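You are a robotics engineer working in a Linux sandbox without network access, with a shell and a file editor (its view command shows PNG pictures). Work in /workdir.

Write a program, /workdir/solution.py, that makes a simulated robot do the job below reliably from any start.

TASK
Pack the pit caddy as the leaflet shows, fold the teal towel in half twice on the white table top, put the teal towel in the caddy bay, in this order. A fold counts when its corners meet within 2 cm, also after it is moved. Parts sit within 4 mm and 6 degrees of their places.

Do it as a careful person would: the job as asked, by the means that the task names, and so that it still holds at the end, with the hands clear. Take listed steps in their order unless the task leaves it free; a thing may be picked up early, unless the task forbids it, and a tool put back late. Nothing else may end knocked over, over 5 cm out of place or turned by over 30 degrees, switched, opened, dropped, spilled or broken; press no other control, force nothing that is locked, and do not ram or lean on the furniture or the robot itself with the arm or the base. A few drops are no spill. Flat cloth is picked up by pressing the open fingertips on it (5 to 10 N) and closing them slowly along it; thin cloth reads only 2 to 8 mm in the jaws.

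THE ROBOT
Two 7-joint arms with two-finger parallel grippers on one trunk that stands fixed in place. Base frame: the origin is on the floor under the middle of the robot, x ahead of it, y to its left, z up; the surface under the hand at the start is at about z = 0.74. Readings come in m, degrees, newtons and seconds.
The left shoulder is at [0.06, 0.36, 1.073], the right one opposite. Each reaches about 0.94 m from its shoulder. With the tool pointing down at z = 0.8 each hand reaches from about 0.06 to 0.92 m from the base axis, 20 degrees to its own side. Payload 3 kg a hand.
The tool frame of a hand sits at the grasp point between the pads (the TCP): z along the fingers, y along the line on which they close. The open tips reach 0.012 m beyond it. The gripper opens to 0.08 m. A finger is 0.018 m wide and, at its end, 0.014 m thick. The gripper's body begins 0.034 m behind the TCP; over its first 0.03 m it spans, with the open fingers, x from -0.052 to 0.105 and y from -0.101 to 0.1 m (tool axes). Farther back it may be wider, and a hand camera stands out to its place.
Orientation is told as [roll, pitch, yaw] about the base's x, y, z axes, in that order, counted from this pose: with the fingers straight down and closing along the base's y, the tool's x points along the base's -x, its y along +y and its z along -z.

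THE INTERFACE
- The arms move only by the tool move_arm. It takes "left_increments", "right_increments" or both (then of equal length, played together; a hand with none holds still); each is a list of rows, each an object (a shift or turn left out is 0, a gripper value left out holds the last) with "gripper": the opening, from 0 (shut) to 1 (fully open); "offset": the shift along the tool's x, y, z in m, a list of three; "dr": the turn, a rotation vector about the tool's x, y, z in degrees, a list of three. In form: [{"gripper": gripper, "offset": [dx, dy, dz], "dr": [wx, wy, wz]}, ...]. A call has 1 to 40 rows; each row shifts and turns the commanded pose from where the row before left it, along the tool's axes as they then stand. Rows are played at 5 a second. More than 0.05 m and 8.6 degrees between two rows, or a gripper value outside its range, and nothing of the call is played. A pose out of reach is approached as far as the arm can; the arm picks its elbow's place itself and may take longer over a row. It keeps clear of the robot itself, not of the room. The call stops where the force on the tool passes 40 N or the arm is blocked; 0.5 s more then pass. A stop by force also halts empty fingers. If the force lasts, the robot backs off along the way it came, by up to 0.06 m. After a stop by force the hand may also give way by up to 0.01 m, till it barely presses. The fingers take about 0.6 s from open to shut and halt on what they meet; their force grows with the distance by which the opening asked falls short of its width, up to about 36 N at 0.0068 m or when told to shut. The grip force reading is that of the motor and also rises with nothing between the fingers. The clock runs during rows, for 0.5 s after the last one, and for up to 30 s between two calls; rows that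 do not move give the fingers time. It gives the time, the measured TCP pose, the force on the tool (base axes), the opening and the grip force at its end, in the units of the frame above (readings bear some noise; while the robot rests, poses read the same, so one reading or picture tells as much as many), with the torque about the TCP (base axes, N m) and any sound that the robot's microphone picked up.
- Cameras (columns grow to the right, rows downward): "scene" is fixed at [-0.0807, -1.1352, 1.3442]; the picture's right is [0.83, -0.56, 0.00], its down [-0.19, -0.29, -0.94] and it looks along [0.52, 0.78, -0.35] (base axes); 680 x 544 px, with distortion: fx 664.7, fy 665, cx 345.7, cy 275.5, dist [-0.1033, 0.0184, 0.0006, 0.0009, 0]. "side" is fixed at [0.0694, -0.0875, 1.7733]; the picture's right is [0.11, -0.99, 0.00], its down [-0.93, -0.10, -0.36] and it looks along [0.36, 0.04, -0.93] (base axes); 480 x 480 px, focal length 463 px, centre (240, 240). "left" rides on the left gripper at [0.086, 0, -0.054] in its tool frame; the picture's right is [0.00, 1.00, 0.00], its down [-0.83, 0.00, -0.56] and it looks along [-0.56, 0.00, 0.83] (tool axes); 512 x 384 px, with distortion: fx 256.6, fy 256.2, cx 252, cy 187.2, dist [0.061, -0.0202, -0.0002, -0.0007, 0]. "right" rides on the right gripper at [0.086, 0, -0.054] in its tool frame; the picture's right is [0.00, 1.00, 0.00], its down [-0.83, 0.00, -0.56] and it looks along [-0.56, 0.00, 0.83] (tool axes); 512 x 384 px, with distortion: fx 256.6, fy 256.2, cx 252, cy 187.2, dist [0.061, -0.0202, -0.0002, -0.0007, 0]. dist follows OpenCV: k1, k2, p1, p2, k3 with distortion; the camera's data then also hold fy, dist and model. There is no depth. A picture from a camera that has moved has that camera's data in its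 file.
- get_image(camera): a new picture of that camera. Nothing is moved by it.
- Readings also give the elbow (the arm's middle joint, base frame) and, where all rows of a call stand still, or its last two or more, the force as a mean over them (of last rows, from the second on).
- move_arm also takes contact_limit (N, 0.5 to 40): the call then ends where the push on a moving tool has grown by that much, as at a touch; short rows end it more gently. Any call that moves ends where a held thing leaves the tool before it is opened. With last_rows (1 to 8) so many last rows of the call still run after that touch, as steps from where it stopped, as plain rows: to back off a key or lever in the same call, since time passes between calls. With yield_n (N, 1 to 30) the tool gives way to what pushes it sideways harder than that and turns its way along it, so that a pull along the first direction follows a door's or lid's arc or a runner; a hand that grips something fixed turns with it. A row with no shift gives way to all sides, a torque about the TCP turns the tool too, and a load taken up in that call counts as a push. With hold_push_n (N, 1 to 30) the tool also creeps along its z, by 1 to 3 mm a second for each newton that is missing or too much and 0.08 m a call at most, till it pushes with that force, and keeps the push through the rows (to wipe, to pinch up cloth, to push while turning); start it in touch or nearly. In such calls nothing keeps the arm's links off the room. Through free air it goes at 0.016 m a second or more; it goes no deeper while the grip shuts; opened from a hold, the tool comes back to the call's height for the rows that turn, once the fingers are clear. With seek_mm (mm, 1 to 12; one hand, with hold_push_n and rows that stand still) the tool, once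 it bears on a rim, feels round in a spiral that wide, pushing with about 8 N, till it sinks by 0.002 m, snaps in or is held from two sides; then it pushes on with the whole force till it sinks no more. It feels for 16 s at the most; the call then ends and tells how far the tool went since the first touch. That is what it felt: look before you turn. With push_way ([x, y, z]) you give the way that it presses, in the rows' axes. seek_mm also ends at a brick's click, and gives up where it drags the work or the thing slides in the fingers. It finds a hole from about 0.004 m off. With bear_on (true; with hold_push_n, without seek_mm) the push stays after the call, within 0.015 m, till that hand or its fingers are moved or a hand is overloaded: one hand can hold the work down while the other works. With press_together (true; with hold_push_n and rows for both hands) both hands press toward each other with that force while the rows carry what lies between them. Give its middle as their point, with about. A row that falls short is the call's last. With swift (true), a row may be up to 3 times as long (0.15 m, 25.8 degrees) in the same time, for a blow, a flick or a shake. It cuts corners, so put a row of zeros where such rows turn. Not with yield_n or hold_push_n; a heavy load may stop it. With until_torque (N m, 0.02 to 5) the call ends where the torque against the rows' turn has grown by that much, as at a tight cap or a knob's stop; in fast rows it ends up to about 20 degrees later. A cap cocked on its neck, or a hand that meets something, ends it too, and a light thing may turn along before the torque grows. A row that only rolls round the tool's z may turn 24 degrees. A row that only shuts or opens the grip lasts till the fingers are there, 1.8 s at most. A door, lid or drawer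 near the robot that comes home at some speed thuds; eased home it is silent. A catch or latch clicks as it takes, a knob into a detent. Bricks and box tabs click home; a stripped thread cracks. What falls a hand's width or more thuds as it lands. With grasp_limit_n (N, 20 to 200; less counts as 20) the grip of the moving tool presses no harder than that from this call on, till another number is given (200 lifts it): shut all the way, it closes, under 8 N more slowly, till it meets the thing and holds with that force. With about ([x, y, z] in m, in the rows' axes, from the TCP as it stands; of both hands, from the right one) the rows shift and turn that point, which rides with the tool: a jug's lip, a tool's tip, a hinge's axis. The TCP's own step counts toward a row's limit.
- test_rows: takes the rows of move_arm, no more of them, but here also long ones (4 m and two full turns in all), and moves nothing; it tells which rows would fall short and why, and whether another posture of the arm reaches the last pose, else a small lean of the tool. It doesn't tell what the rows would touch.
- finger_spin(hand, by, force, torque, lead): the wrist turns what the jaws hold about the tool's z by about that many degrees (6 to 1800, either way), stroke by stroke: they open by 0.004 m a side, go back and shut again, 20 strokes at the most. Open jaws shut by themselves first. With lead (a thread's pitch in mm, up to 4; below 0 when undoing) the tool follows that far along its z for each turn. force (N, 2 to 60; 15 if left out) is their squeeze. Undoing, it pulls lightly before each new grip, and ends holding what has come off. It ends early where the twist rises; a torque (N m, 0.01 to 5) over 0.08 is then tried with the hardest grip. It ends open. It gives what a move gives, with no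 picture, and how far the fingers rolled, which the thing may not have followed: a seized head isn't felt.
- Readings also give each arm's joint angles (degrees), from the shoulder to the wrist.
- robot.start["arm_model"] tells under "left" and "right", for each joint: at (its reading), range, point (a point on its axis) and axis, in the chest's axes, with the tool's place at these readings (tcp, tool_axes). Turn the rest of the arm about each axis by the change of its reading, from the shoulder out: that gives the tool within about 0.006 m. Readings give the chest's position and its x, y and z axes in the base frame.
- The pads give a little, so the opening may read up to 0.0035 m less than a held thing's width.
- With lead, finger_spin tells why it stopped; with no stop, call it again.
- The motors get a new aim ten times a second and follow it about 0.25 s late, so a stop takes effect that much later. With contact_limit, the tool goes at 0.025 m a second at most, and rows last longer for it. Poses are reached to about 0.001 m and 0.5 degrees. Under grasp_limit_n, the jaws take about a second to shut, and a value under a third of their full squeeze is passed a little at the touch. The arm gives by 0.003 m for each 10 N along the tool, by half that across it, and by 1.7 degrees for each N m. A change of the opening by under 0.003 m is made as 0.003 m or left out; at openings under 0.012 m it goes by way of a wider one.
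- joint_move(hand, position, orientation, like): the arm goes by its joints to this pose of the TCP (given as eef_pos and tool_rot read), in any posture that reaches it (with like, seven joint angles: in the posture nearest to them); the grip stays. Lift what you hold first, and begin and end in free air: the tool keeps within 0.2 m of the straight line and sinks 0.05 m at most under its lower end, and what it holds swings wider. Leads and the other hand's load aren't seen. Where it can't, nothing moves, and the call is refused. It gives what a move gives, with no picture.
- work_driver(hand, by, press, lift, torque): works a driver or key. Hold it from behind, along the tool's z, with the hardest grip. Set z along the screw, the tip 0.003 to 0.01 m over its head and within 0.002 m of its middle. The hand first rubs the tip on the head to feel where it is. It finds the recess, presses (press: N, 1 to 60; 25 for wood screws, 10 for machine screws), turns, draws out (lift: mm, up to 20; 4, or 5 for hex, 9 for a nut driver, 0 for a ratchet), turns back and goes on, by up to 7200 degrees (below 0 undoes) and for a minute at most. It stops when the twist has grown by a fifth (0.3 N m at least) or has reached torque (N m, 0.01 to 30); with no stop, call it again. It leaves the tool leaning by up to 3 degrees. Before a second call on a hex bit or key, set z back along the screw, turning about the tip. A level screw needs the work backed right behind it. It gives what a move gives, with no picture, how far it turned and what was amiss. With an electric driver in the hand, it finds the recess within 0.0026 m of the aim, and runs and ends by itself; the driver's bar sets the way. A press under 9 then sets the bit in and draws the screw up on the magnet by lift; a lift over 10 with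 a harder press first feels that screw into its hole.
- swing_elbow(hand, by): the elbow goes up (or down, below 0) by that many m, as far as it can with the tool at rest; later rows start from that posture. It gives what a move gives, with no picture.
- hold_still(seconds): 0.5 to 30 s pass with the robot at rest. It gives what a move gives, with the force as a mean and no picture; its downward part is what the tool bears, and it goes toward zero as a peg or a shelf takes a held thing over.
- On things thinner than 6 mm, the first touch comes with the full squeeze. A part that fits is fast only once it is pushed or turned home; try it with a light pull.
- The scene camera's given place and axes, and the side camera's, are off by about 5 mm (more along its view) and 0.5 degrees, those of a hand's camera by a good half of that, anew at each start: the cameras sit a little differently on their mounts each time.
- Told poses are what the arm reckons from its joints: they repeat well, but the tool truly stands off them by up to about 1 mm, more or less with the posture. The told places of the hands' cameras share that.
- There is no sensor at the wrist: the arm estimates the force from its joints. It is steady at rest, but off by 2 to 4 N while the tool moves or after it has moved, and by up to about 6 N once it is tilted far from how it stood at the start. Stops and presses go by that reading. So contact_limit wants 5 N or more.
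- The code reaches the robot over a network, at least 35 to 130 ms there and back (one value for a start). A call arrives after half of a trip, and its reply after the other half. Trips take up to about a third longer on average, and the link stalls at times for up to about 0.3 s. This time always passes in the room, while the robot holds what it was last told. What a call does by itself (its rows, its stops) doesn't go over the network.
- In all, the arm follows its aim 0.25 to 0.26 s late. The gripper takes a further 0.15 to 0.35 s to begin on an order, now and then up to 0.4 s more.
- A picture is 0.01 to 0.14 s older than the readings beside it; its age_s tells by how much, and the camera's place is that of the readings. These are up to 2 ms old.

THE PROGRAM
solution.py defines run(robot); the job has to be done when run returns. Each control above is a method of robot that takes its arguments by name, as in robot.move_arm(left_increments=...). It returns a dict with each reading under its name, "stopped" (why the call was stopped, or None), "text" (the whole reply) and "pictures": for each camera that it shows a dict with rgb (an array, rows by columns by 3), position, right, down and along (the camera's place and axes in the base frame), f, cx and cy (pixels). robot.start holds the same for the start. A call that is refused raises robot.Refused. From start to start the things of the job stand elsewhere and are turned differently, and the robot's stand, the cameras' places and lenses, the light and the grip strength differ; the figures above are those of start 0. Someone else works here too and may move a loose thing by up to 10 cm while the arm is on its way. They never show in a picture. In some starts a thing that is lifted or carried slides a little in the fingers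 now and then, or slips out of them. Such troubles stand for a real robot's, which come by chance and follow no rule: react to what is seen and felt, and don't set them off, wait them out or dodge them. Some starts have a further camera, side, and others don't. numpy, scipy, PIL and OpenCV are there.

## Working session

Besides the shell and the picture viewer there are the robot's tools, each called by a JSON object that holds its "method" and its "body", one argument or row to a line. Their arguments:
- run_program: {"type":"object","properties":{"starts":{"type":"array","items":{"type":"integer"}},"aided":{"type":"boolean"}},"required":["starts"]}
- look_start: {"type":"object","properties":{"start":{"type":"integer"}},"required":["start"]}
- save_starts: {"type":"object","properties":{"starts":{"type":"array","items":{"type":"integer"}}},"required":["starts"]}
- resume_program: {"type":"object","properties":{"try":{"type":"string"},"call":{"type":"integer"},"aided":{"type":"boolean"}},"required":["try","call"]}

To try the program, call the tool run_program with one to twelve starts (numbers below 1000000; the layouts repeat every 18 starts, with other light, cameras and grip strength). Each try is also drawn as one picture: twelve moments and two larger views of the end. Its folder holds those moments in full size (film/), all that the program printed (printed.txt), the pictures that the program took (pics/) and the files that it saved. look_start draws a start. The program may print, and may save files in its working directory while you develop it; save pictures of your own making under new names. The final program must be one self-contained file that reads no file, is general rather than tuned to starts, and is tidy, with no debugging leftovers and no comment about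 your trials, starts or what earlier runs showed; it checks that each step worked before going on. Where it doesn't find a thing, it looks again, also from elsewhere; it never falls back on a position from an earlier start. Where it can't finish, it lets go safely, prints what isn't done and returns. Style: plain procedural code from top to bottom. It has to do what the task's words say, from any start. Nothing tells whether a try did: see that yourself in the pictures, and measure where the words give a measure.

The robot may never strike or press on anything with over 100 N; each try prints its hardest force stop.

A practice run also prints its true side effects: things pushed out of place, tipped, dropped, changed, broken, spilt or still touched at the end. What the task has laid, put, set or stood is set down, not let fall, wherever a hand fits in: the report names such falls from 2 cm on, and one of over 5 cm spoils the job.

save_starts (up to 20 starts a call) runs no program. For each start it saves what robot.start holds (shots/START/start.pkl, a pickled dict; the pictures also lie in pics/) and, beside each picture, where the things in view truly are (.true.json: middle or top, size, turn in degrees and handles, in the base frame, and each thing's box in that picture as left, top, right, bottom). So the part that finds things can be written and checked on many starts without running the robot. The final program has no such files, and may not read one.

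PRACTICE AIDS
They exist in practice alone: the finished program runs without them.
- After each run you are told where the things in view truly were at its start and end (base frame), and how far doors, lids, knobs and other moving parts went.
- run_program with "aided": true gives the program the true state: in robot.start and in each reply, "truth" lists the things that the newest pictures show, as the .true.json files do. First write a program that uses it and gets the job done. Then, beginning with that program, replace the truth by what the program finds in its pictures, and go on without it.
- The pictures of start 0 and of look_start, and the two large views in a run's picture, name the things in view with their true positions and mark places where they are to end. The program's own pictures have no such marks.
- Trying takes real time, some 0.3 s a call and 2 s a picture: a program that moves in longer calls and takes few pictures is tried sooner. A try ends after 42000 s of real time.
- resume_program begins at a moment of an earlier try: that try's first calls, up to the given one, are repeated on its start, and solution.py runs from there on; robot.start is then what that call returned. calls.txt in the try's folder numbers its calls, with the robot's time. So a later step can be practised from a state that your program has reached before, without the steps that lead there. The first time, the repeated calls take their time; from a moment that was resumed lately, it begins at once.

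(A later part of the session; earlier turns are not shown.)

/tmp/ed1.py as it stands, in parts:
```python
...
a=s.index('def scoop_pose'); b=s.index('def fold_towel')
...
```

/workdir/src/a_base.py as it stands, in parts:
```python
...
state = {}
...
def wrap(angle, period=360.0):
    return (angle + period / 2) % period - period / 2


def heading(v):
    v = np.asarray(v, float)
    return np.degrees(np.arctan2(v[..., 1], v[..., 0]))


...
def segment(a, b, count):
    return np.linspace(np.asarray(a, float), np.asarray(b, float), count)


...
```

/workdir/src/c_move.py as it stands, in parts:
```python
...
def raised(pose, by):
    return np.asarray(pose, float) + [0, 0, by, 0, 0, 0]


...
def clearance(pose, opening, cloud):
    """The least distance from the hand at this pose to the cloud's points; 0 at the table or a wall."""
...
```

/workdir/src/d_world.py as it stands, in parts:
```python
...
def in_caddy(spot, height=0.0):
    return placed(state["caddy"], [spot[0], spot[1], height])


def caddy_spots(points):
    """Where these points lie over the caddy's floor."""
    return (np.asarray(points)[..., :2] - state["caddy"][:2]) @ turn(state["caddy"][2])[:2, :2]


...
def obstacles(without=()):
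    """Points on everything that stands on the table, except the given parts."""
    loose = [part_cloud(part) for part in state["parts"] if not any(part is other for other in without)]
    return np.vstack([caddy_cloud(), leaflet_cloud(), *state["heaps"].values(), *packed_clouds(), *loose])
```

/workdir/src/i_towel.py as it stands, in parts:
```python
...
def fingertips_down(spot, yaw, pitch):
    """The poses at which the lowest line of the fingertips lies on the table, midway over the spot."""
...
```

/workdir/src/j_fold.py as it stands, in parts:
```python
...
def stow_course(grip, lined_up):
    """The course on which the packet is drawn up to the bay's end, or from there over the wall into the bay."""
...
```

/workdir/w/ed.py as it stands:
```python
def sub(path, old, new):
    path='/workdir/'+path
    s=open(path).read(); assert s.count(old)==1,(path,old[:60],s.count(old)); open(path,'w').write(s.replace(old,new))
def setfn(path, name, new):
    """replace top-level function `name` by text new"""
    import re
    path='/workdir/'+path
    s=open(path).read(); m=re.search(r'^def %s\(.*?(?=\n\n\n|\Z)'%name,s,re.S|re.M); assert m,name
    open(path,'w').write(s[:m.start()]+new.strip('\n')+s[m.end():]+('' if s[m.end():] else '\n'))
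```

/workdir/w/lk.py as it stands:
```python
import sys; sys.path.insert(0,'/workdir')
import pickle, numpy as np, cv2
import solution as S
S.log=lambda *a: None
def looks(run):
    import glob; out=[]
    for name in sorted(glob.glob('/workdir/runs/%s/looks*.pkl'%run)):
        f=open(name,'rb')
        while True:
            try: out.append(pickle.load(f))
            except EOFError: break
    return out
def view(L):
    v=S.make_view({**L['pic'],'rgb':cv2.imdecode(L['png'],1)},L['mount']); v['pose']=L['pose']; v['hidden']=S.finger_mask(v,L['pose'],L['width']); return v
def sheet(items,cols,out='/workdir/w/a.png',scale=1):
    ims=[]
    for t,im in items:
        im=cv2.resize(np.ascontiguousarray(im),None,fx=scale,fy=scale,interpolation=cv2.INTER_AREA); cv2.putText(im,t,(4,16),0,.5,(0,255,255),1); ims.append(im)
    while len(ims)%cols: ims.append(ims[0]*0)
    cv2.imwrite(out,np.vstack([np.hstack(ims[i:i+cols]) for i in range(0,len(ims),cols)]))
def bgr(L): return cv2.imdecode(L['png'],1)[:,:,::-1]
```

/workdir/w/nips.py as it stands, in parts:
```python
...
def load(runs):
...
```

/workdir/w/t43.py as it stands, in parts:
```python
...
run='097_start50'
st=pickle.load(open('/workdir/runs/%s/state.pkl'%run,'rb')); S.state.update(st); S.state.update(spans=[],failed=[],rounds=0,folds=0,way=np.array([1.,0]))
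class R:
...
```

```bash
cd /workdir/runs; grep -n -A32 "> fold_across" 105_start109/log.txt | grep -v "short:\|in_reach" | cut -c1-260 | head -64;  grep -n -A30 "> fold_across" 105_start113/log.txt | grep -v "short:\|in_reach" | cut -c1-260 | head -34; cat ../w/see2.py; cat ../w/t74.py
```

```text
680: 914 1376.2 > fold_across  [ 0.4099 -0.2384] [-0.9453 -0.3262]
682- 920 1382.1  SWING fold_across left [0.3221, 0.1781, 1.141] [0.3221, 0.1781, 1.141] [  29.   65.   25.   49.    0.   81. -118.] [  29.   64.   25.   49.    0.   81. -118.]
683- 921 1383.0  edge_near view921r [ 0.4099 -0.2384] [-0.9453 -0.3262] -> [ 0.408  -0.2391] 
684- 921 1383.0  > take_ridge  right [ 0.408  -0.2391] [-0.9453 -0.3262]
685- 923 1385.0     move None [] [r, [ 0.4096 -0.2391  0.7581], [-0.4 -1.1 -1.9], 0.045]
686- 924 1386.6     move None [] [r, [ 0.4092 -0.2391  0.7546], [-0.5 -0.2  0.4], 0.0052, [-0.07 -0.07 -0.1 ], [ -0.1 -14.8  19. ]]
687- 925 1397.2    nip  {right:[  0.4095  -0.2386   0.7539   0.     -15.      19.0392]} -> True {left:0.045,right:0.0052} 
688- 925 1397.2   pinch_loop -> True 
689- 929 1405.2   set_jaws  left 0.08 -> 0.08 
691- 933 1412.6  take_ridge -> True 
692- 933 1412.6  RIDGE right True {left:0.004,right:0.0052} {left:[   0.5265   -0.1977    0.9635    0.2     -20.1    -160.9   ],right:[  0.4102  -0.2391   0.9852   0.2    -15.7     19.    ]}
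696- 937 1415.5   SWING mind_elbow right [0.0221, -0.5471, 1.338] [0.0232, -0.4052, 1.394] [ 56. -40. -63. 157. -27.  46. -68.] [ 19. -22. -22. 158.  12.  43. -97.]
697- 939 1421.3  reach_lay -> {left:arr(4, 6),right:arr(4, 6)} [0.0011 1.    ] [  0.34  -0.37   0.95   0.   -25.02  -0.05] [  0.46  -0.37   0.95  -0.08 -15.97 180.03] 
698- 942 1430.6 fold_across -> True 
699- 946 1434.8 SWING stand_back left [0.1069, 0.3129, 1.393] [0.1069, 0.3129, 1.393] [112.  -5. -48. 131. -37.  48.  88.] [112.  -5. -48. 131. -37.  48.  88.]
700- 947 1435.7 SWING stand_back right [0.068, -0.4062, 1.396] [0.068, -0.4062, 1.396] [  24.  -14.  -33.  134.  -10.   74. -183.] [  24.  -14.  -33.  134.  -10.   74. -183.]
701- 955 1446.6 TRUE [ 0.358 -0.285  0.749  0.349 -0.277  0.748  0.313 -0.21   0.757  0.327 -0.241  0.758] [0.012 0.077 0.034 0.055 0.088 0.043]
702- 955 1446.6 refit_caddy [view955l] [ 0.4598  0.1818 -0.0615] -> [[0.4583 0.1823 0.3182], 0.9851] 
703- 955 1446.6 GAP table 88 [-32.  21.   9. -24.  12.   8.  43. -24.  17.  12. -10.  18.]
704- 955 1446.6 RECT [219. 161. 195. 143.] 24 -> None
705- 955 1446.6 STOWED False 0.08783
706- 957 1447.9 SWING stand_back left [0.1431, 0.182, 1.334] [0.181, 0.2321, 1.348] [ 84.  26. -52.  96.  33.  90.  25.] [ 52.  18. -13.  97.  19.  85.  34.]
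707- 958 1449.7 SWING stand_back right [0.089, -0.3789, 1.398] [0.089, -0.3789, 1.398] [ -8.  -9. -10. 125.  -8.  83. -16.] [ -8.  -9. -10. 125.  -8.  83. -16.]
708- 964 1456.2 TRUE [ 0.358 -0.285  0.749  0.349 -0.277  0.748  0.313 -0.21   0.757  0.327 -0.241  0.758] [0.012 0.077 0.034 0.055 0.088 0.043]
709- 964 1456.2  free_hems -> [] 
710- 964 1456.2 flat_hem arr(336, 2) 0.02 -> None 
711- 964 1456.2  free_hems -> [] 
712- 964 1456.2 flat_hem arr(336, 2) 0.0145 -> None 
--
836:1115 1715.8 > fold_across  [ 0.4109 -0.2389] [-0.94   -0.3413]
838-1121 1723.6  SWING fold_across left [0.3169, 0.174, 1.151] [0.3169, 0.174, 1.151] [  31.   62.   18.   52.    7.   80. -120.] [  31.   62.   18.   52.    7.   80. -120.]
839-1122 1724.5  edge_near view1122r [ 0.4109 -0.2389] [-0.94   -0.3413] -> [ 0.417  -0.2366] 
840-1122 1724.5  > take_ridge  right [ 0.417  -0.2366] [-0.94   -0.3413]
841-1124 1727.0     move None [] [r, [ 0.4184 -0.2366  0.7583], [-0.2 -0.5  0.8], 0.045]
842-1125 1728.6     move None [] [r, [ 0.418  -0.2363  0.7552], [-5.3  2.4 17.9], 0.0036, [ 0.02  0.2  -0.23], [  0.1 -14.8  20.3]]
843-1126 1736.8     STOP stopped in row 1 (right hand): the force on the tool passed its limit at 60 N (the readings are from after the stop); the commanded pose is now the measured one [] [r, [ 0.4174 -0.2361  0.7564], [-1.5  0.8  0. ], 0.0034]
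844-1126 1737.5    nip  {right:[  0.4185  -0.2361   0.7539   0.     -15.      19.9552]} -> True {left:0.045,right:0.0034} 
845-1126 1737.5   pinch_loop -> True 
847-1131 1748.1  take_ridge -> True 
848-1131 1748.1  RIDGE right True {left:0.0046,right:0.0034} {left:[   0.5305   -0.1952    0.9763    0.2     -20.2    -160.1   ],right:[  0.4188  -0.2361   0.9826   0.     -16.      20.    ]}
860-1140 1756.2  reach_lay -> {left:arr(4, 6),right:arr(4, 6)} [-0.1791  0.9838] [  0.44  -0.35   0.95   0.02 -25.05  10.31] [  0.56  -0.33   0.95   0.   -16.   190.31] 
861-1142 1762.0  SWING mind_elbow right [0.3309, -0.344, 1.254] [0.3031, -0.2857, 1.279] [  -8.   44.   40.  115.  -30.   49. -139.] [  10.   37.   22.  116.  -11.   44. -152.]
862-1144 1767.3 fold_across -> True 
863-1147 1771.0 SWING stand_back left [0.1039, 0.293, 1.39] [0.1039, 0.293, 1.39] [108.  -1. -49. 127. -32.  49.  89.] [108.  -1. -49. 127. -32.  49.  89.]
864-1148 1771.9 SWING stand_back right [0.1129, -0.3601, 1.395] [0.1129, -0.3601, 1.395] [ -18.   -5.   12.  127.   -4.   74. -195.] [ -18.   -5.   12.  127.   -4.   74. -195.]
865-1152 1780.6 TRUE [ 0.385 -0.23   0.741  0.397 -0.246  0.741  0.4   -0.25   0.746  0.403 -0.251  0.747] [0.02  0.007 0.003 0.028 0.025 0.01 ]
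866-1152 1780.6 refit_caddy [view1152l] [0.4583 0.1823 0.3182] -> [[0.4585 0.1819 0.2861], 0.974] 
867-1152 1780.6 GAP table 28 [16. -9.  1. -2.  0.  1. -6.  3.  6. -8.  5.  7.]
868-1152 1780.6 RECT [194. 150. 204. 137.] 10.4 -> None
743:1030 1459.7 > fold_across  [ 0.4314 -0.2587] [-0.8668 -0.4986]
745-1036 1465.2  SWING fold_across left [0.322, 0.1929, 1.174] [0.322, 0.1929, 1.174] [  27.   58.   22.   61.    6.   72. -112.] [  27.   58.   22.   61.    6.   72. -112.]
746-1037 1466.0  edge_near view1037r [ 0.4314 -0.2587] [-0.8668 -0.4986] -> [ 0.4353 -0.2565] 
747-1037 1466.0  > take_ridge  right [ 0.4353 -0.2565] [-0.8668 -0.4986]
748-1039 1467.2     move None [] [r, [ 0.4362 -0.2559  0.7586], [ 0.4 -0.2  3.4], 0.0451]
749-1040 1468.8     move None [] [r, [ 0.4363 -0.2563  0.7558], [0.1 0.  3.8], 0, [0.18 0.03 0.01], [  0.  -15.1  29.7]]
750-1042 1473.0     SWING mind_elbow right [0.2801, -0.3821, 1.313] [0.2742, -0.369, 1.319] [-20.  30.  40. 157.  44. -22. -59.] [-15.  28.  34. 159.  34. -21. -49.]
751-1042 1474.0    nip  {right:[  0.4367  -0.2557   0.7539   0.     -15.      29.9054]} -> False {left:0.0451,right:0} 
752-1046 1477.6     move None [] [r, [ 0.4393 -0.2547  0.7592], [0.9 0.3 2.2], 0.0448]
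753-1047 1479.1     move None [] [r, [ 0.4394 -0.2544  0.7559], [1.  0.6 5.5], 0.0038, [ 0.04  0.17 -0.04], [  0.  -14.9  29.6]]
754-1048 1488.2    nip  {right:[  0.4393  -0.2542   0.7539   0.     -15.      29.9054]} -> True {left:0.0451,right:0.0038} 
755-1048 1488.2   pinch_loop -> True 
756-1052 1496.4   set_jaws  left 0.08 -> 0.0799 
758-1056 1503.5  take_ridge -> True 
759-1056 1503.5  RIDGE right True {left:0.0035,right:0.0035} {left:[   0.5433   -0.194     0.9651    0.1     -20.     -150.1   ],right:[  0.4364  -0.2559   0.9828   0.1    -16.      30.    ]}
761-1059 1506.3   SWING mind_elbow right [0.0302, -0.5421, 1.343] [0.043, -0.3879, 1.398] [ 56. -38. -66. 153. -24.  51. -87.] [  10.  -18.  -18.  154.   13.   49. -115.]
762-1060 1511.9  reach_lay -> {left:arr(4, 6),right:arr(4, 6)} [0.1697 0.9855] [  0.31  -0.38   0.95  -0.05 -25.    -9.7 ] [  0.43  -0.4    0.95   0.02 -16.   170.15] 
763-1063 1520.4 fold_across -> True 
764-1065 1522.9 SWING stand_back left [0.092, 0.2939, 1.391] [0.092, 0.2939, 1.391] [ 41.  -2.  20. 130. -30.  39.  73.] [ 41.  -2.  20. 130. -30.  39.  73.]
765-1066 1523.8 SWING stand_back right [0.088, -0.385, 1.397] [0.088, -0.385, 1.397] [   9.  -10.  -21.  131.   -4.   74. -180.] [   9.  -10.  -21.  131.   -4.   74. -180.]
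766-1070 1531.6 TRUE [ 0.349 -0.313  0.741  0.308 -0.263  0.749  0.291 -0.238  0.743  0.317 -0.267  0.741] [0.065 0.031 0.039 0.056 0.095 0.013]
767-1070 1531.6 refit_caddy [view1070l] [0.4591 0.1807 0.231 ] -> [[0.4576 0.181  0.323 ], 1] 
768-1070 1531.6 GAP table 95 [-37.  40.   1.   6.  -9.   9.  27. -30.   3.   3.   0.   1.]
769-1070 1531.6 RECT [196. 183. 210. 138.] 21.4 -> None
770-1070 1531.6 STOWED False 0.09483
771-1072 1532.8 SWING stand_back left [0.214, 0.2491, 1.339] [0.214, 0.2491, 1.339] [29. 21. 15. 94. 12. 84. 41.] [29. 21. 15. 94. 12. 84. 41.]
772-1073 1533.6 SWING stand_back right [0.089, -0.375, 1.398] [0.089, -0.375, 1.398] [-13.  -9.  -6. 125.  -7.  83. -16.] [-13.  -9.  -6. 125.  -7.  83. -16.]
773-1079 1540.0 TRUE [ 0.349 -0.313  0.741  0.308 -0.263  0.749  0.291 -0.238  0.743  0.317 -0.267  0.741] [0.065 0.031 0.039 0.056 0.095 0.013]
# montage of all see pictures: see2.py RUN_NN:firstcall:count
import sys,re,cv2,numpy as np
def entries(run):
    return re.split(r'\n(?= *\d+ +\d+\.\d )',open('/workdir/runs/%s/log.txt'%run).read())
def pics(run):
    k=0;out=[];tag=''
    for l in entries(run):
        w=l.split()
        if len(w)<3: continue
        if w[2]=='TRUE': k+=1; out.append([k,int(w[0]),tag]); tag=''
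        if w[2]=='HANG': m=re.search(r'\], ([\d.]+)\] (.*)',l); tag='%d %s'%(100*float(m[1]),','.join('%.1f'%(1000*float(x)) for x in re.findall(r':([\d.e-]+)',m[2])))
        if w[2]=='>' and w[3]=='lay_flat': tag+=' f'; fl=float(w[-1])
        if w[2]=='reach_lay' and tag.endswith(' f') and 'None' not in l:
            m=[x for x in re.findall(r'\[([^\[\]]*)\]',l) if len(x.split())==2]; tag+='%+.1f'%(fl*np.sign(float(m[-1].split()[0])))
        if w[2]=='stroke': tag+='s'
    return out
if __name__=='__main__':
    ims=[]
    for a in sys.argv[1:]:
        run,f,c=a.split(':'); run=run.replace('_','_start')
        for k,n,t in [p for p in pics(run) if p[1]>=int(f)][:int(c)]:
            im=cv2.imread('/workdir/runs/%s/s%02d_see.png'%(run,k)); im=cv2.resize(im,None,fx=.7,fy=.7,interpolation=cv2.INTER_AREA); cv2.putText(im,run[-2:]+' '+t,(4,14),0,.5,(0,100,255),2); ims.append(im)
    while len(ims)%6: ims.append(ims[0]*0)
    cv2.imwrite('a.png',np.vstack([np.hstack(ims[i:i+6]) for i in range(0,len(ims),6)]))
import sys,re,glob,numpy as np
from see2 import entries
def arr(s): return np.array([float(x) for x in re.findall(r'-?\d+\.?\d*(?:e-?\d+)?',s)])
for d in sorted(sum((glob.glob('/workdir/runs/%s*'%a) for a in sys.argv[1:]),[])):
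    run=d.split('/')[-1]; line=None
    for l in entries(run):
        w=l.split()
        if len(w)<3: continue
        if w[2]=='RIDGE': print(run[-3:],'X',w[3],*(arr(w[5])[::1 if w[3]=='left' else -1]*1000).round(1)) if 'True' in w[4] else 0
        if w[2] in('GAP','STOWED') and line: print(line); line=None
        if w[2]=='GAP' and w[4]!='none':
            c=arr(l[l.index('['):]).reshape(4,3); D=np.linalg.norm(c[:,None]-c,axis=2)
            line='   %4s %s%2s f1 %2d f2 %2d | '%(w[0],w[3][0],w[4],max(D[0,1],D[2,3]),max(D[0,3],D[1,2]))+' '.join('%3d,%3d,%2d'%tuple(p) for p in c)
        elif line and w[2]=='RECT': line+=' | '+' '.join('%d'%x for x in arr(l[l.index('['):l.index(']')]))+' '+l[l.index(']')+1:].split()[0]+(' NO' if 'None' in l else '')
        elif line and w[2] in('rise_at','shade_step'): line+=' %s%d'%(w[2][0],1000*float(w[4]))
```

```bash
cd /workdir/w; cat > t86.py <<'E'
import re,glob,numpy as np
def arr(s): return np.array([float(x) for x in re.findall(r'-?\d+\.?\d*(?:e-?\d+)?',s)])
rows=[]
for d in sorted(glob.glob('/workdir/runs/10[1-9]_*')):
    Ls=re.split(r'\n(?= *\d+ +\d+\.\d )',open(d+'/log.txt').read())
    for i,l in enumerate(Ls):
        if '> take_ridge' not in l: continue
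        first=l.split()[4]; a=arr(l[l.index('['):]); loop,out=a[:2],a[2:4]
        j=next((k for k in range(i,len(Ls)) if 'fold_across ->' in Ls[k]),len(Ls)); blk=Ls[i:j]
        tr=[b for b in Ls[:i] if ' TRUE ' in b][-1]; g=np.sort(arr(tr[tr.rindex('['):]))[:2]*1000
        rid=[b for b in blk if 'RIDGE' in b][0]; w=arr(rid.split()[5])[::1 if first=='left' else -1]*1000
        nips=sum(' nip ' in b for b in blk); retry=sum('set_jaws' in b for b in blk)
        rl=[b for b in blk if 'reach_lay' in b]; lay=''
        if rl and 'None' not in rl[0]:
            v=arr(rl[0][rl[0].index('}'):]); lay='way %3.0f L %.2f %.2f y%4.0f R %.2f %.2f'%(np.degrees(np.arctan2(v[1],v[0])),v[2],v[3],v[7],v[8],v[9])
        k=next((k for k in range(j,len(Ls)) if 'STOWED' in Ls[k] or '> lift_towel' in Ls[k]),len(Ls))
        gaps=' '.join(b.split()[3][0]+b.split()[4] for b in Ls[j:k] if ' GAP ' in b)
        rows.append((first,round(np.degrees(np.arctan2(out[1],out[0]))/30),loop[1],'%s %s loop %.2f %5.2f out %4.0f strip %2d %2d nips %d retry %d w %.1f %.1f %s | %s %s'%(d[-12:].strip('/').replace('start',''),first[0],*loop,np.degrees(np.arctan2(out[1],out[0])),*g,nips,retry,*w,lay,gaps or 'GIVEUP',Ls[k].split()[3] if k<len(Ls) and 'STOWED' in Ls[k] else '')))
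for r in sorted(rows): print(r[-1])
E
python3 t86.py
```

```text
101_62 l loop 0.60 -0.03 out    0 strip  7 19 nips 1 retry 0 w 3.3 4.6 way 120 L 0.60 -0.06 y-150 R 0.49 -0.12 | t21 t19 False
101_68 l loop 0.63 -0.01 out   -0 strip 39 40 nips 1 retry 0 w 3.4 4.3 way  90 L 0.53 -0.10 y-180 R 0.41 -0.10 | t55 t59 t60 False
105_122 l loop 0.68  0.01 out   10 strip  3  9 nips 1 retry 0 w 3.2 4.5 way  90 L 0.53 -0.10 y-180 R 0.41 -0.10 | t27 t21 b14 True
103_86 l loop 0.65  0.02 out   -0 strip  5  6 nips 1 retry 0 w 4.2 4.7 way  90 L 0.53 -0.10 y-180 R 0.41 -0.10 | t15 t15 b10 True
102_75 l loop 0.67  0.07 out   10 strip  7 12 nips 1 retry 0 w 3.2 4.2 way 110 L 0.59 -0.05 y-160 R 0.48 -0.09 | t22 t13 b14 True
101_66 l loop 0.55 -0.18 out   60 strip  4  8 nips 1 retry 0 w 4.9 4.6 way  90 L 0.29 -0.30 y  -0 R 0.41 -0.30 | t17 t16 b13 b14 True
102_72 l loop 0.60 -0.15 out   60 strip  5 15 nips 1 retry 0 w 5.1 5.1 way 100 L 0.44 -0.35 y  10 R 0.56 -0.33 | t19 t18 p18 b10 True
105_120 l loop 0.56 -0.13 out   61 strip  9 44 nips 1 retry 2 w 2.1 80.1  | GIVEUP 
101_65 l loop 0.57 -0.13 out   60 strip  2 12 nips 1 retry 0 w 3.0 4.2 way  80 L 0.31 -0.28 y -10 R 0.43 -0.30 | t19 t22 False
101_67 l loop 0.58 -0.13 out   60 strip 20 24 nips 1 retry 0 w 3.5 4.8 way  80 L 0.32 -0.28 y -10 R 0.43 -0.30 | t37 t35 b63 t24 False
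101_69 l loop 0.57 -0.12 out   60 strip  9  9 nips 1 retry 0 w 3.0 4.3 way  80 L 0.31 -0.28 y -10 R 0.43 -0.30 | t21 False
104_95 l loop 0.60 -0.12 out   62 strip  8  9 nips 1 retry 0 w 5.6 5.5 way  90 L 0.34 -0.35 y   0 R 0.46 -0.35 | t22 t21 b17 True
104_95 l loop 0.60 -0.12 out   62 strip 20 34 nips 2 retry 2 w 2.7 80.0  | GIVEUP 
104_95 l loop 0.60 -0.12 out   60 strip  6 44 nips 1 retry 2 w 2.6 80.0  | GIVEUP 
102_74 l loop 0.55 -0.12 out   60 strip  4  5 nips 1 retry 0 w 4.2 4.4  | GIVEUP 
104_90 l loop 0.60 -0.12 out   60 strip  6  7 nips 1 retry 0 w 3.2 5.0 way  90 L 0.34 -0.35 y   0 R 0.46 -0.35 | t20 t15 b8 True
104_89 l loop 0.61 -0.12 out   60 strip  5  8 nips 1 retry 0 w 4.0 4.4 way  91 L 0.35 -0.35 y   1 R 0.47 -0.35 | t17 t15 b15 True
102_71 l loop 0.60 -0.12 out   61 strip  9 10 nips 1 retry 0 w 4.0 4.7 way  90 L 0.35 -0.35 y  -0 R 0.46 -0.35 | t26 False
103_85 l loop 0.62 -0.12 out   60 strip  5 52 nips 2 retry 0 w 3.1 12.0 way  81 L 0.32 -0.28 y  -9 R 0.43 -0.30 | t188 False
105_120 l loop 0.55 -0.12 out   60 strip  6 13 nips 1 retry 0 w 3.3 4.2  | GIVEUP 
105_110 l loop 0.56 -0.12 out   59 strip  5  7 nips 2 retry 0 w 3.5 3.8  | GIVEUP 
104_91 l loop 0.60 -0.12 out   61 strip  3 21 nips 1 retry 0 w 3.4 4.0 way  90 L 0.34 -0.35 y   0 R 0.46 -0.35 | t25 t23 b22 True
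105_110 l loop 0.55 -0.11 out   60 strip  6 13 nips 3 retry 0 w 6.2 5.4  | GIVEUP 
101_64 l loop 0.60 -0.10 out   60 strip  5 14 nips 1 retry 0 w 0.0 44.9  | GIVEUP 
103_84 l loop 0.55 -0.08 out   60 strip 10 35 nips 1 retry 0 w 3.3 4.4 way  90 L 0.29 -0.30 y   0 R 0.41 -0.30 | t36 t35 False
103_85 l loop 0.60 -0.08 out   60 strip  6  8 nips 1 retry 0 w 2.9 3.6  | GIVEUP 
104_99 l loop 0.55 -0.07 out   60 strip 11 23 nips 1 retry 0 w 3.2 5.3 way  90 L 0.29 -0.24 y  -0 R 0.41 -0.24 | t32 t28 False
104_87 l loop 0.58 -0.07 out   63 strip 12 50 nips 1 retry 0 w 3.2 4.4 way  80 L 0.32 -0.28 y -10 R 0.43 -0.30 | t53 t52 False
104_99 l loop 0.55 -0.07 out   61 strip  8 10 nips 1 retry 0 w 3.0 5.1  | GIVEUP 
105_117 l loop 0.55 -0.07 out   60 strip  5  9 nips 1 retry 0 w 4.1 4.8 way  90 L 0.29 -0.24 y  -0 R 0.41 -0.24 | t17 t16 b13 True
104_87 l loop 0.60 -0.07 out   61 strip  2 13 nips 2 retry 0 w 3.6 4.4 way  80 L 0.32 -0.28 y -10 R 0.43 -0.30 | t26 t22 False
103_81 l loop 0.55 -0.07 out   60 strip  2  5 nips 1 retry 0 w 3.9 5.0 way  90 L 0.30 -0.24 y   0 R 0.42 -0.24 | t16 t9 b7 True
103_84 l loop 0.55 -0.07 out   59 strip  7 15 nips 1 retry 0 w 4.1 4.4 way  90 L 0.29 -0.31 y   0 R 0.41 -0.30 | t39 t37 b13 True
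101_63 l loop 0.55 -0.07 out   60 strip  3 37 nips 1 retry 0 w 4.9 13.8  | GIVEUP 
105_116 l loop 0.55  0.03 out   60 strip  5  7 nips 1 retry 0 w 4.3 5.0 way  90 L 0.29 -0.22 y  -0 R 0.41 -0.22 | t19 t16 t16 t16 t17 False
105_116 l loop 0.54  0.03 out   61 strip 11 11 nips 1 retry 0 w 3.1 4.8 way  90 L 0.31 -0.20 y  -0 R 0.43 -0.20 | t26 t22 t21 t21 False
104_93 l loop 0.44  0.05 out  160 strip  8 10 nips 1 retry 0 w 4.0 4.7 way 110 L 0.59 -0.05 y-160 R 0.48 -0.09 | t17 False
105_111 l loop 0.41  0.11 out  179 strip  6 10 nips 1 retry 0 w 4.5 5.0 way 110 L 0.59 -0.05 y-160 R 0.47 -0.09 | t17 t16 b12 True
105_110 r loop 0.40 -0.16 out -170 strip  7 11 nips 1 retry 0 w 4.6 45.1  | GIVEUP 
103_85 r loop 0.41 -0.11 out -172 strip  6 14 nips 1 retry 0 w 3.6 4.8 way  80 L 0.31 -0.28 y -10 R 0.43 -0.30 | t22 t22 b21 True
103_85 r loop 0.41 -0.11 out -170 strip 10 23 nips 1 retry 0 w 4.3 45.1  | GIVEUP 
104_83 r loop 0.44 -0.10 out -170 strip 10 11 nips 1 retry 0 w 4.3 4.7 way  80 L 0.32 -0.28 y -10 R 0.43 -0.30 | t25 t24 b12 True
104_91 r loop 0.44 -0.26 out -150 strip 12 15 nips 2 retry 0 w 3.2 4.0 way  80 L 0.31 -0.38 y -10 R 0.43 -0.40 | t29 t25 False
105_113 r loop 0.44 -0.26 out -150 strip  7  9 nips 2 retry 1 w 3.5 3.5 way  80 L 0.31 -0.38 y -10 R 0.43 -0.40 | t95 False
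105_109 r loop 0.41 -0.24 out -161 strip 10 17 nips 1 retry 1 w 5.2 4.0 way  90 L 0.34 -0.37 y  -0 R 0.46 -0.37 | t88 False
105_109 r loop 0.42 -0.24 out -160 strip  3  6 nips 1 retry 0 w 3.4 4.6 way 100 L 0.44 -0.35 y  10 R 0.56 -0.33 | t28 False
104_92 r loop 0.41 -0.21 out -160 strip  8 10 nips 1 retry 0 w 2.9 3.8 way  80 L 0.27 -0.29 y -10 R 0.39 -0.31 | t19 t18 b9 True
101_65 r loop 0.46 -0.16 out -150 strip  5  8 nips 1 retry 0 w 2.6 4.7 way  80 L 0.31 -0.28 y -10 R 0.43 -0.30 | t18 t17 False
101_63 r loop 0.46 -0.16 out -151 strip 10 21 nips 1 retry 0 w 3.8 4.9 way  90 L 0.29 -0.24 y  -0 R 0.41 -0.24 | t19 t14 b12 b13 True
101_64 r loop 0.46 -0.15 out -150 strip  7 77 nips 1 retry 0 w 0.0 44.9  | GIVEUP 
103_82 r loop 0.44 -0.11 out -160 strip  9 50 nips 3 retry 2 w 3.3 79.9  | GIVEUP 
104_99 r loop 0.44 -0.11 out -159 strip  9 27 nips 3 retry 0 w 3.9 4.3 way  90 L 0.30 -0.24 y   0 R 0.41 -0.24 | t12 t13 b19 False
104_88 r loop 0.46 -0.05 out -158 strip 19 55 nips 1 retry 0 w 4.8 7.5 way  90 L 0.40 -0.21 y   0 R 0.51 -0.21 | t58 False
105_124 r loop 0.46 -0.05 out -160 strip  9 11 nips 1 retry 0 w 4.1 4.6 way  90 L 0.39 -0.21 y  -0 R 0.51 -0.21 | t22 t20 t21 t23 False
105_124 r loop 0.47 -0.05 out -160 strip  5  9 nips 1 retry 0 w 4.6 4.6 way  90 L 0.39 -0.21 y   0 R 0.51 -0.21 | t21 t17 t18 t18 t18 t18 t18 t18 t18 t18 t18 False
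104_88 r loop 0.46 -0.04 out -159 strip 13 19 nips 1 retry 0 w 4.4 4.8 way  90 L 0.39 -0.21 y   0 R 0.51 -0.21 | t50 False
101_68 r loop 0.49 -0.03 out -149 strip 40 44 nips 1 retry 2 w 0.0 80.0  | GIVEUP 
102_78 r loop 0.44 -0.03 out -162 strip 15 31 nips 1 retry 0 w 4.4 4.8 way 110 L 0.56 -0.09 y-160 R 0.44 -0.13 | t23 t24 p21 b22 p22 False
103_80 r loop 0.44 -0.03 out -160 strip  6 12 nips 1 retry 0 w 3.1 4.3 way 111 L 0.56 -0.09 y-160 R 0.45 -0.14 | t19 t19 b13 True
105_114 r loop 0.43 -0.03 out -161 strip  4 15 nips 1 retry 0 w 4.0 8.2 way 110 L 0.56 -0.09 y-160 R 0.44 -0.14 | t18 t12 b11 True
104_102 r loop 0.49 -0.33 out -120 strip  7  8 nips 1 retry 0 w 3.6 4.9 way  80 L 0.26 -0.33 y -10 R 0.38 -0.35 | t13 t10 b8 True
101_65 r loop 0.60 -0.14 out   10 strip  9 17 nips 1 retry 0 w 2.3 3.2 way  90 L 0.41 -0.34 y  -0 R 0.53 -0.34 | t63 False
101_64 r loop 0.62 -0.11 out   -1 strip  2 13 nips 1 retry 0 w 0.0 44.9  | GIVEUP 
103_70 r loop 0.67 -0.08 out  -10 strip  5  7 nips 1 retry 0 w 3.9 5.1 way  90 L 0.40 -0.21 y   0 R 0.51 -0.21 | t10 t12 False
104_88 r loop 0.67 -0.06 out  -10 strip 29 30 nips 1 retry 0 w 3.4 3.4 way  90 L 0.39 -0.21 y   0 R 0.51 -0.21 | t30 False
101_68 r loop 0.65 -0.03 out   -1 strip 12 20 nips 1 retry 2 w 3.1 79.4  | GIVEUP 
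102_76 r loop 0.61 -0.21 out   20 strip 12 27 nips 1 retry 0 w 3.4 4.7  | GIVEUP 
102_71 r loop 0.60 -0.21 out   20 strip  4 14 nips 1 retry 0 w 4.0 4.7  | GIVEUP 
```

```bash
cd /workdir/w; grep -n "draw_packet" ../runs/105_start124/log.txt ../runs/105_start116/log.txt | cut -c1-200 | head -30; cat > t87.py <<'E'
from lk import *
np.set_printoptions(suppress=True,precision=3,linewidth=200)
import re
for run in ('105_start124','105_start116'):
    S.state.update(pickle.load(open('/workdir/runs/%s/state.pkl'%run,'rb')))
    Ls=open('/workdir/runs/%s/log.txt'%run).read().splitlines()
    l=[Ls[i-1] for i,l in enumerate(Ls) if 'draw_packet -> False' in l][0]; print(l)
    a=np.array([float(x) for x in re.findall(r'-?\d+\.?\d*(?:e-?\d+)?',l[l.index('['):])]); loop,outward=a[:2],a[2:4]
    course=S.stow_course(S.caddy_spots(loop-.02*outward),True); print(S.caddy_spots(loop),S.heading(outward))
    roll=np.radians(7); spots=np.array([S.in_caddy(s)[:2] for s in course[:,:2]]); yaws=S.segment(S.wrap(S.heading(outward)-90),0,len(course)+1)[1:]
    for pitch in (-15,12,20):
        sc=S.fingertips_down(loop+outward*(.0095-.015),S.wrap(S.heading(outward)-90),pitch)+[0,0,roll*.027,-7,0,0]
        way=np.vstack([sc,S.fingertips_down(spots,yaws,pitch)+course[:,2:]*np.eye(6)[2]])
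        print(pitch,np.array([S.clearance(S.raised(p,.003),.03,S.obstacles()) for p in way]))
E
python3 t87.py
```

```text
../runs/105_start124/log.txt:509: 550  855.4 > draw_packet  [0.4624 0.0798] [0.1527 0.9883] [[-0.049  -0.4038  0.147 ]
../runs/105_start124/log.txt:517: 562  888.6 draw_packet -> True 
../runs/105_start124/log.txt:547: 596  948.0 > draw_packet  [0.4442 0.1628] [-0.0225  0.9997] arr(7, 3) 0.012
../runs/105_start124/log.txt:548: 596  948.0 draw_packet -> False 
../runs/105_start124/log.txt:562: 609  966.4 > draw_packet  [0.4438 0.1632] [-0.0276  0.9996] arr(7, 3) 0.012
../runs/105_start124/log.txt:563: 609  966.4 draw_packet -> False 
../runs/105_start124/log.txt:577: 622  985.0 > draw_packet  [0.4443 0.163 ] [-0.022   0.9998] arr(7, 3) 0.012
../runs/105_start124/log.txt:578: 622  985.0 draw_packet -> False 
../runs/105_start124/log.txt:591: 634 1002.4 > draw_packet  [0.4441 0.1631] [-0.0268  0.9996] arr(7, 3) 0.012
../runs/105_start124/log.txt:592: 634 1002.4 draw_packet -> False 
../runs/105_start124/log.txt:605: 646 1019.3 > draw_packet  [0.4441 0.1631] [-0.0226  0.9997] arr(7, 3) 0.012
../runs/105_start124/log.txt:606: 646 1019.3 draw_packet -> False 
../runs/105_start124/log.txt:619: 658 1036.5 > draw_packet  [0.4437 0.1629] [-0.0292  0.9996] arr(7, 3) 0.012
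../runs/105_start124/log.txt:620: 658 1036.5 draw_packet -> False 
../runs/105_start124/log.txt:633: 670 1055.4 > draw_packet  [0.4444 0.1627] [-0.0207  0.9998] arr(7, 3) 0.012
../runs/105_start124/log.txt:634: 670 1055.4 draw_packet -> False 
../runs/105_start124/log.txt:648: 683 1074.3 > draw_packet  [0.4439 0.1633] [-0.0251  0.9997] arr(7, 3) 0.012
../runs/105_start124/log.txt:649: 683 1074.3 draw_packet -> False 
../runs/105_start124/log.txt:662: 695 1092.5 > draw_packet  [0.444 0.163] [-0.0254  0.9997] arr(7, 3) 0.012
../runs/105_start124/log.txt:663: 695 1092.5 draw_packet -> False 
../runs/105_start124/log.txt:888: 948 1579.7 > draw_packet  [0.4524 0.075 ] [0.0878 0.9961] [[-0.064  -0.4034  0.147 ]
../runs/105_start124/log.txt:896: 960 1614.1 draw_packet -> True 
../runs/105_start116/log.txt:558: 651 1078.0 > draw_packet  [0.3503 0.072 ] [-0.1217  0.9926] [[-0.058  -0.4037  0.147 ]
../runs/105_start116/log.txt:566: 663 1109.8 draw_packet -> True 
../runs/105_start116/log.txt:599: 697 1160.7 > draw_packet  [0.3685 0.2162] [0.0576 0.9983] arr(7, 3) 0.012
../runs/105_start116/log.txt:600: 697 1160.7 draw_packet -> False 
../runs/105_start116/log.txt:898:1045 1816.5 > draw_packet  [0.3673 0.0929] [-0.1302  0.9915] [[-0.037  -0.4032  0.147 ]
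../runs/105_start116/log.txt:906:1057 1848.8 draw_packet -> True 
 596  948.0 > draw_packet  [0.4442 0.1628] [-0.0225  0.9997] arr(7, 3) 0.012
[-0.066 -0.217] 91.2893242269486
-15 [0.    0.03  0.03  0.03  0.03  0.03  0.03  0.005]
12 [0.001 0.03  0.03  0.03  0.03  0.03  0.03  0.005]
20 [0.    0.03  0.03  0.03  0.03  0.03  0.03  0.004]
 697 1160.7 > draw_packet  [0.3685 0.2162] [0.0576 0.9983] arr(7, 3) 0.012
[-0.041 -0.213] 86.69780430863376
-15 [0.001 0.03  0.03  0.03  0.03  0.03  0.03  0.005]
12 [0.001 0.03  0.03  0.03  0.03  0.03  0.03  0.005]
20 [0.    0.03  0.03  0.03  0.03  0.03  0.03  0.004]
```

```bash
cd /workdir/w; cp -r ../src src_bak_105; cat > p40.py <<'E'
from ed import *
# --- wall guard
setfn('src/c_move.py','fine_paths','''
def off_walls(pose):
    """The pose, drawn back as far as the hand would come too near to a wall."""
    beyond = hand_extent(pose, 0.08)[1][:2] - state["walls"] - WALL_SLACK
    return pose - np.r_[np.maximum(beyond, 0), 0, 0, 0, 0]


def fine_paths(ways, step, swing):
    """Each hand's waypoints cut into equally many steps, from its commanded pose on."""
    paths = {hand: [state["aim"][hand]] for hand in ways}
    for goals in zip(*ways.values()):
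        gaps = [np.asarray(goal, float) - paths[hand][-1] for hand, goal in zip(ways, goals)]
        count = max(max(np.linalg.norm(gap[:3]) / step, np.hypot(abs(gap[3]) + abs(gap[5]), gap[4]) / swing)
                    for gap in gaps)
        for hand, goal in zip(ways, goals):
            paths[hand] += list(segment(paths[hand][-1], goal, max(int(np.ceil(count)), 1) + 1)[1:])
    return paths
''')
E
python3 - <<'E'
import json,glob,numpy as np
for s in range(18):
    T={}
    for f in glob.glob('/workdir/shots/%d/pics/*.true.json'%s):
        j=json.load(open(f)); j=j if isinstance(j,list) else j.get('things',j)
        for t in j: T[t['name']]=t
    if s==0: print(list(T.values())[0])
    d=sorted((round(min(np.linalg.norm(np.array(t.get('middle',t.get('top')))[:2]-p) for p in ([.5,-.21],[.556,-.117],[.44,-.3])),2),n) for n,t in T.items() if 'middle' in t or 'top' in t)
    print(s,d[:3])
E
```

```text
{'name': 'white dish wheel', 'centre': [0.614, -0.023, 0.752], 'size': [0.058, 0.057, 0.025], 'yaw': -75.0, 'tilt': 0, 'foot_top_z': [0.74, 0.765], 'box': [68, 58, 129, 114]}
0 [(np.float64(0.11), 'white table top'), (np.float64(0.33), 'caddy bay')]
1 [(np.float64(0.11), 'white table top'), (np.float64(0.33), 'caddy bay')]
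2 [(np.float64(0.05), 'white table top'), (np.float64(0.4), 'caddy bay')]
3 [(np.float64(0.17), 'white table top'), (np.float64(0.62), 'caddy bay')]
4 [(np.float64(0.11), 'white table top'), (np.float64(0.33), 'caddy bay')]
5 [(np.float64(0.11), 'white table top'), (np.float64(0.33), 'caddy bay')]
6 [(np.float64(0.12), 'white table top'), (np.float64(0.58), 'caddy bay')]
7 [(np.float64(0.05), 'white table top'), (np.float64(0.47), 'caddy bay')]
8 [(np.float64(0.12), 'white table top'), (np.float64(0.58), 'caddy bay')]
9 [(np.float64(0.02), 'white table top'), (np.float64(0.49), 'caddy bay')]
10 [(np.float64(0.05), 'white table top'), (np.float64(0.47), 'caddy bay')]
11 [(np.float64(0.05), 'white table top'), (np.float64(0.42), 'caddy bay')]
12 [(np.float64(0.05), 'white table top'), (np.float64(0.4), 'caddy bay')]
13 [(np.float64(0.05), 'white table top'), (np.float64(0.42), 'caddy bay')]
14 [(np.float64(0.15), 'white table top'), (np.float64(0.56), 'caddy bay')]
15 [(np.float64(0.05), 'white table top'), (np.float64(0.42), 'caddy bay')]
16 [(np.float64(0.12), 'white table top'), (np.float64(0.51), 'caddy bay')]
17 [(np.float64(0.11), 'white table top'), (np.float64(0.33), 'caddy bay')]
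```

```bash
cd /workdir/w; python3 - <<'E'
import json,glob,numpy as np
for s in range(18):
    T={}
    for f in glob.glob('/workdir/shots/%d/pics/*.true.json'%s):
        j=json.load(open(f)); j=j if isinstance(j,list) else j.get('things',j)
        for t in j:
            if 'centre' in t: T[t['name']+str(t['centre'])]=t
    d=sorted((float(round(min(np.linalg.norm(np.array(t['centre'])[:2]-p) for p in ([.5,-.21],[.556,-.117],[.44,-.3])),2)),n) for n,t in T.items())
    print(s,d[:2])
E
```

```text
0 [(0.02, 'short race pack[0.52, -0.224, 0.788]'), (0.05, 'purple oil bottle[0.53, -0.155, 0.784]')]
1 [(0.01, 'purple oil bottle[0.561, -0.125, 0.784]'), (0.02, 'white dish wheel[0.515, -0.218, 0.752]')]
2 [(0.04, 'short race pack[0.593, -0.113, 0.788]'), (0.06, 'purple oil bottle[0.503, -0.134, 0.784]')]
3 [(0.04, 'yellow club t-shirt[0.475, -0.308, 0.776]'), (0.19, 'white dish wheel[0.536, 0.076, 0.752]')]
4 [(0.03, 'white dish wheel[0.487, -0.239, 0.752]'), (0.06, 'green oil bottle[0.584, -0.165, 0.784]')]
5 [(0.05, 'white dish wheel[0.511, -0.106, 0.752]'), (0.06, 'short race pack[0.598, -0.155, 0.788]')]
6 [(0.06, 'yellow club t-shirt[0.425, -0.358, 0.776]'), (0.19, 'teal towel[0.688, 0.023, 0.763]')]
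7 [(0.11, 'short race pack[0.537, -0.004, 0.788]'), (0.14, 'teal towel[0.69, -0.136, 0.759]')]
8 [(0.06, 'yellow club t-shirt[0.425, -0.358, 0.776]'), (0.13, 'teal towel[0.65, -0.032, 0.761]')]
9 [(0.08, 'short race pack[0.519, -0.044, 0.788]'), (0.13, 'teal towel[0.687, -0.143, 0.761]')]
10 [(0.06, 'white dish wheel[0.556, -0.058, 0.752]'), (0.09, 'white dish wheel[0.442, -0.139, 0.752]')]
11 [(0.05, 'yellow oil bottle[0.504, -0.112, 0.784]'), (0.12, 'teal towel[0.662, -0.182, 0.76]')]
12 [(0.04, 'purple oil bottle[0.571, -0.077, 0.784]'), (0.1, 'short race pack[0.546, -0.022, 0.788]')]
13 [(0.03, 'purple oil bottle[0.574, -0.142, 0.784]'), (0.07, 'white dish wheel[0.499, -0.07, 0.752]')]
14 [(0.19, 'teal towel[0.726, -0.033, 0.76]'), (0.21, 'short race pack[0.615, 0.082, 0.788]')]
15 [(0.02, 'short race pack[0.547, -0.099, 0.788]'), (0.12, 'green oil bottle[0.541, 0.007, 0.784]')]
16 [(0.13, 'green oil bottle[0.604, 0.009, 0.784]'), (0.14, 'red oil bottle[0.467, -0.007, 0.784]')]
17 [(0.03, 'purple oil bottle[0.528, -0.1, 0.784]'), (0.03, 'yellow oil bottle[0.469, -0.199, 0.784]')]
```

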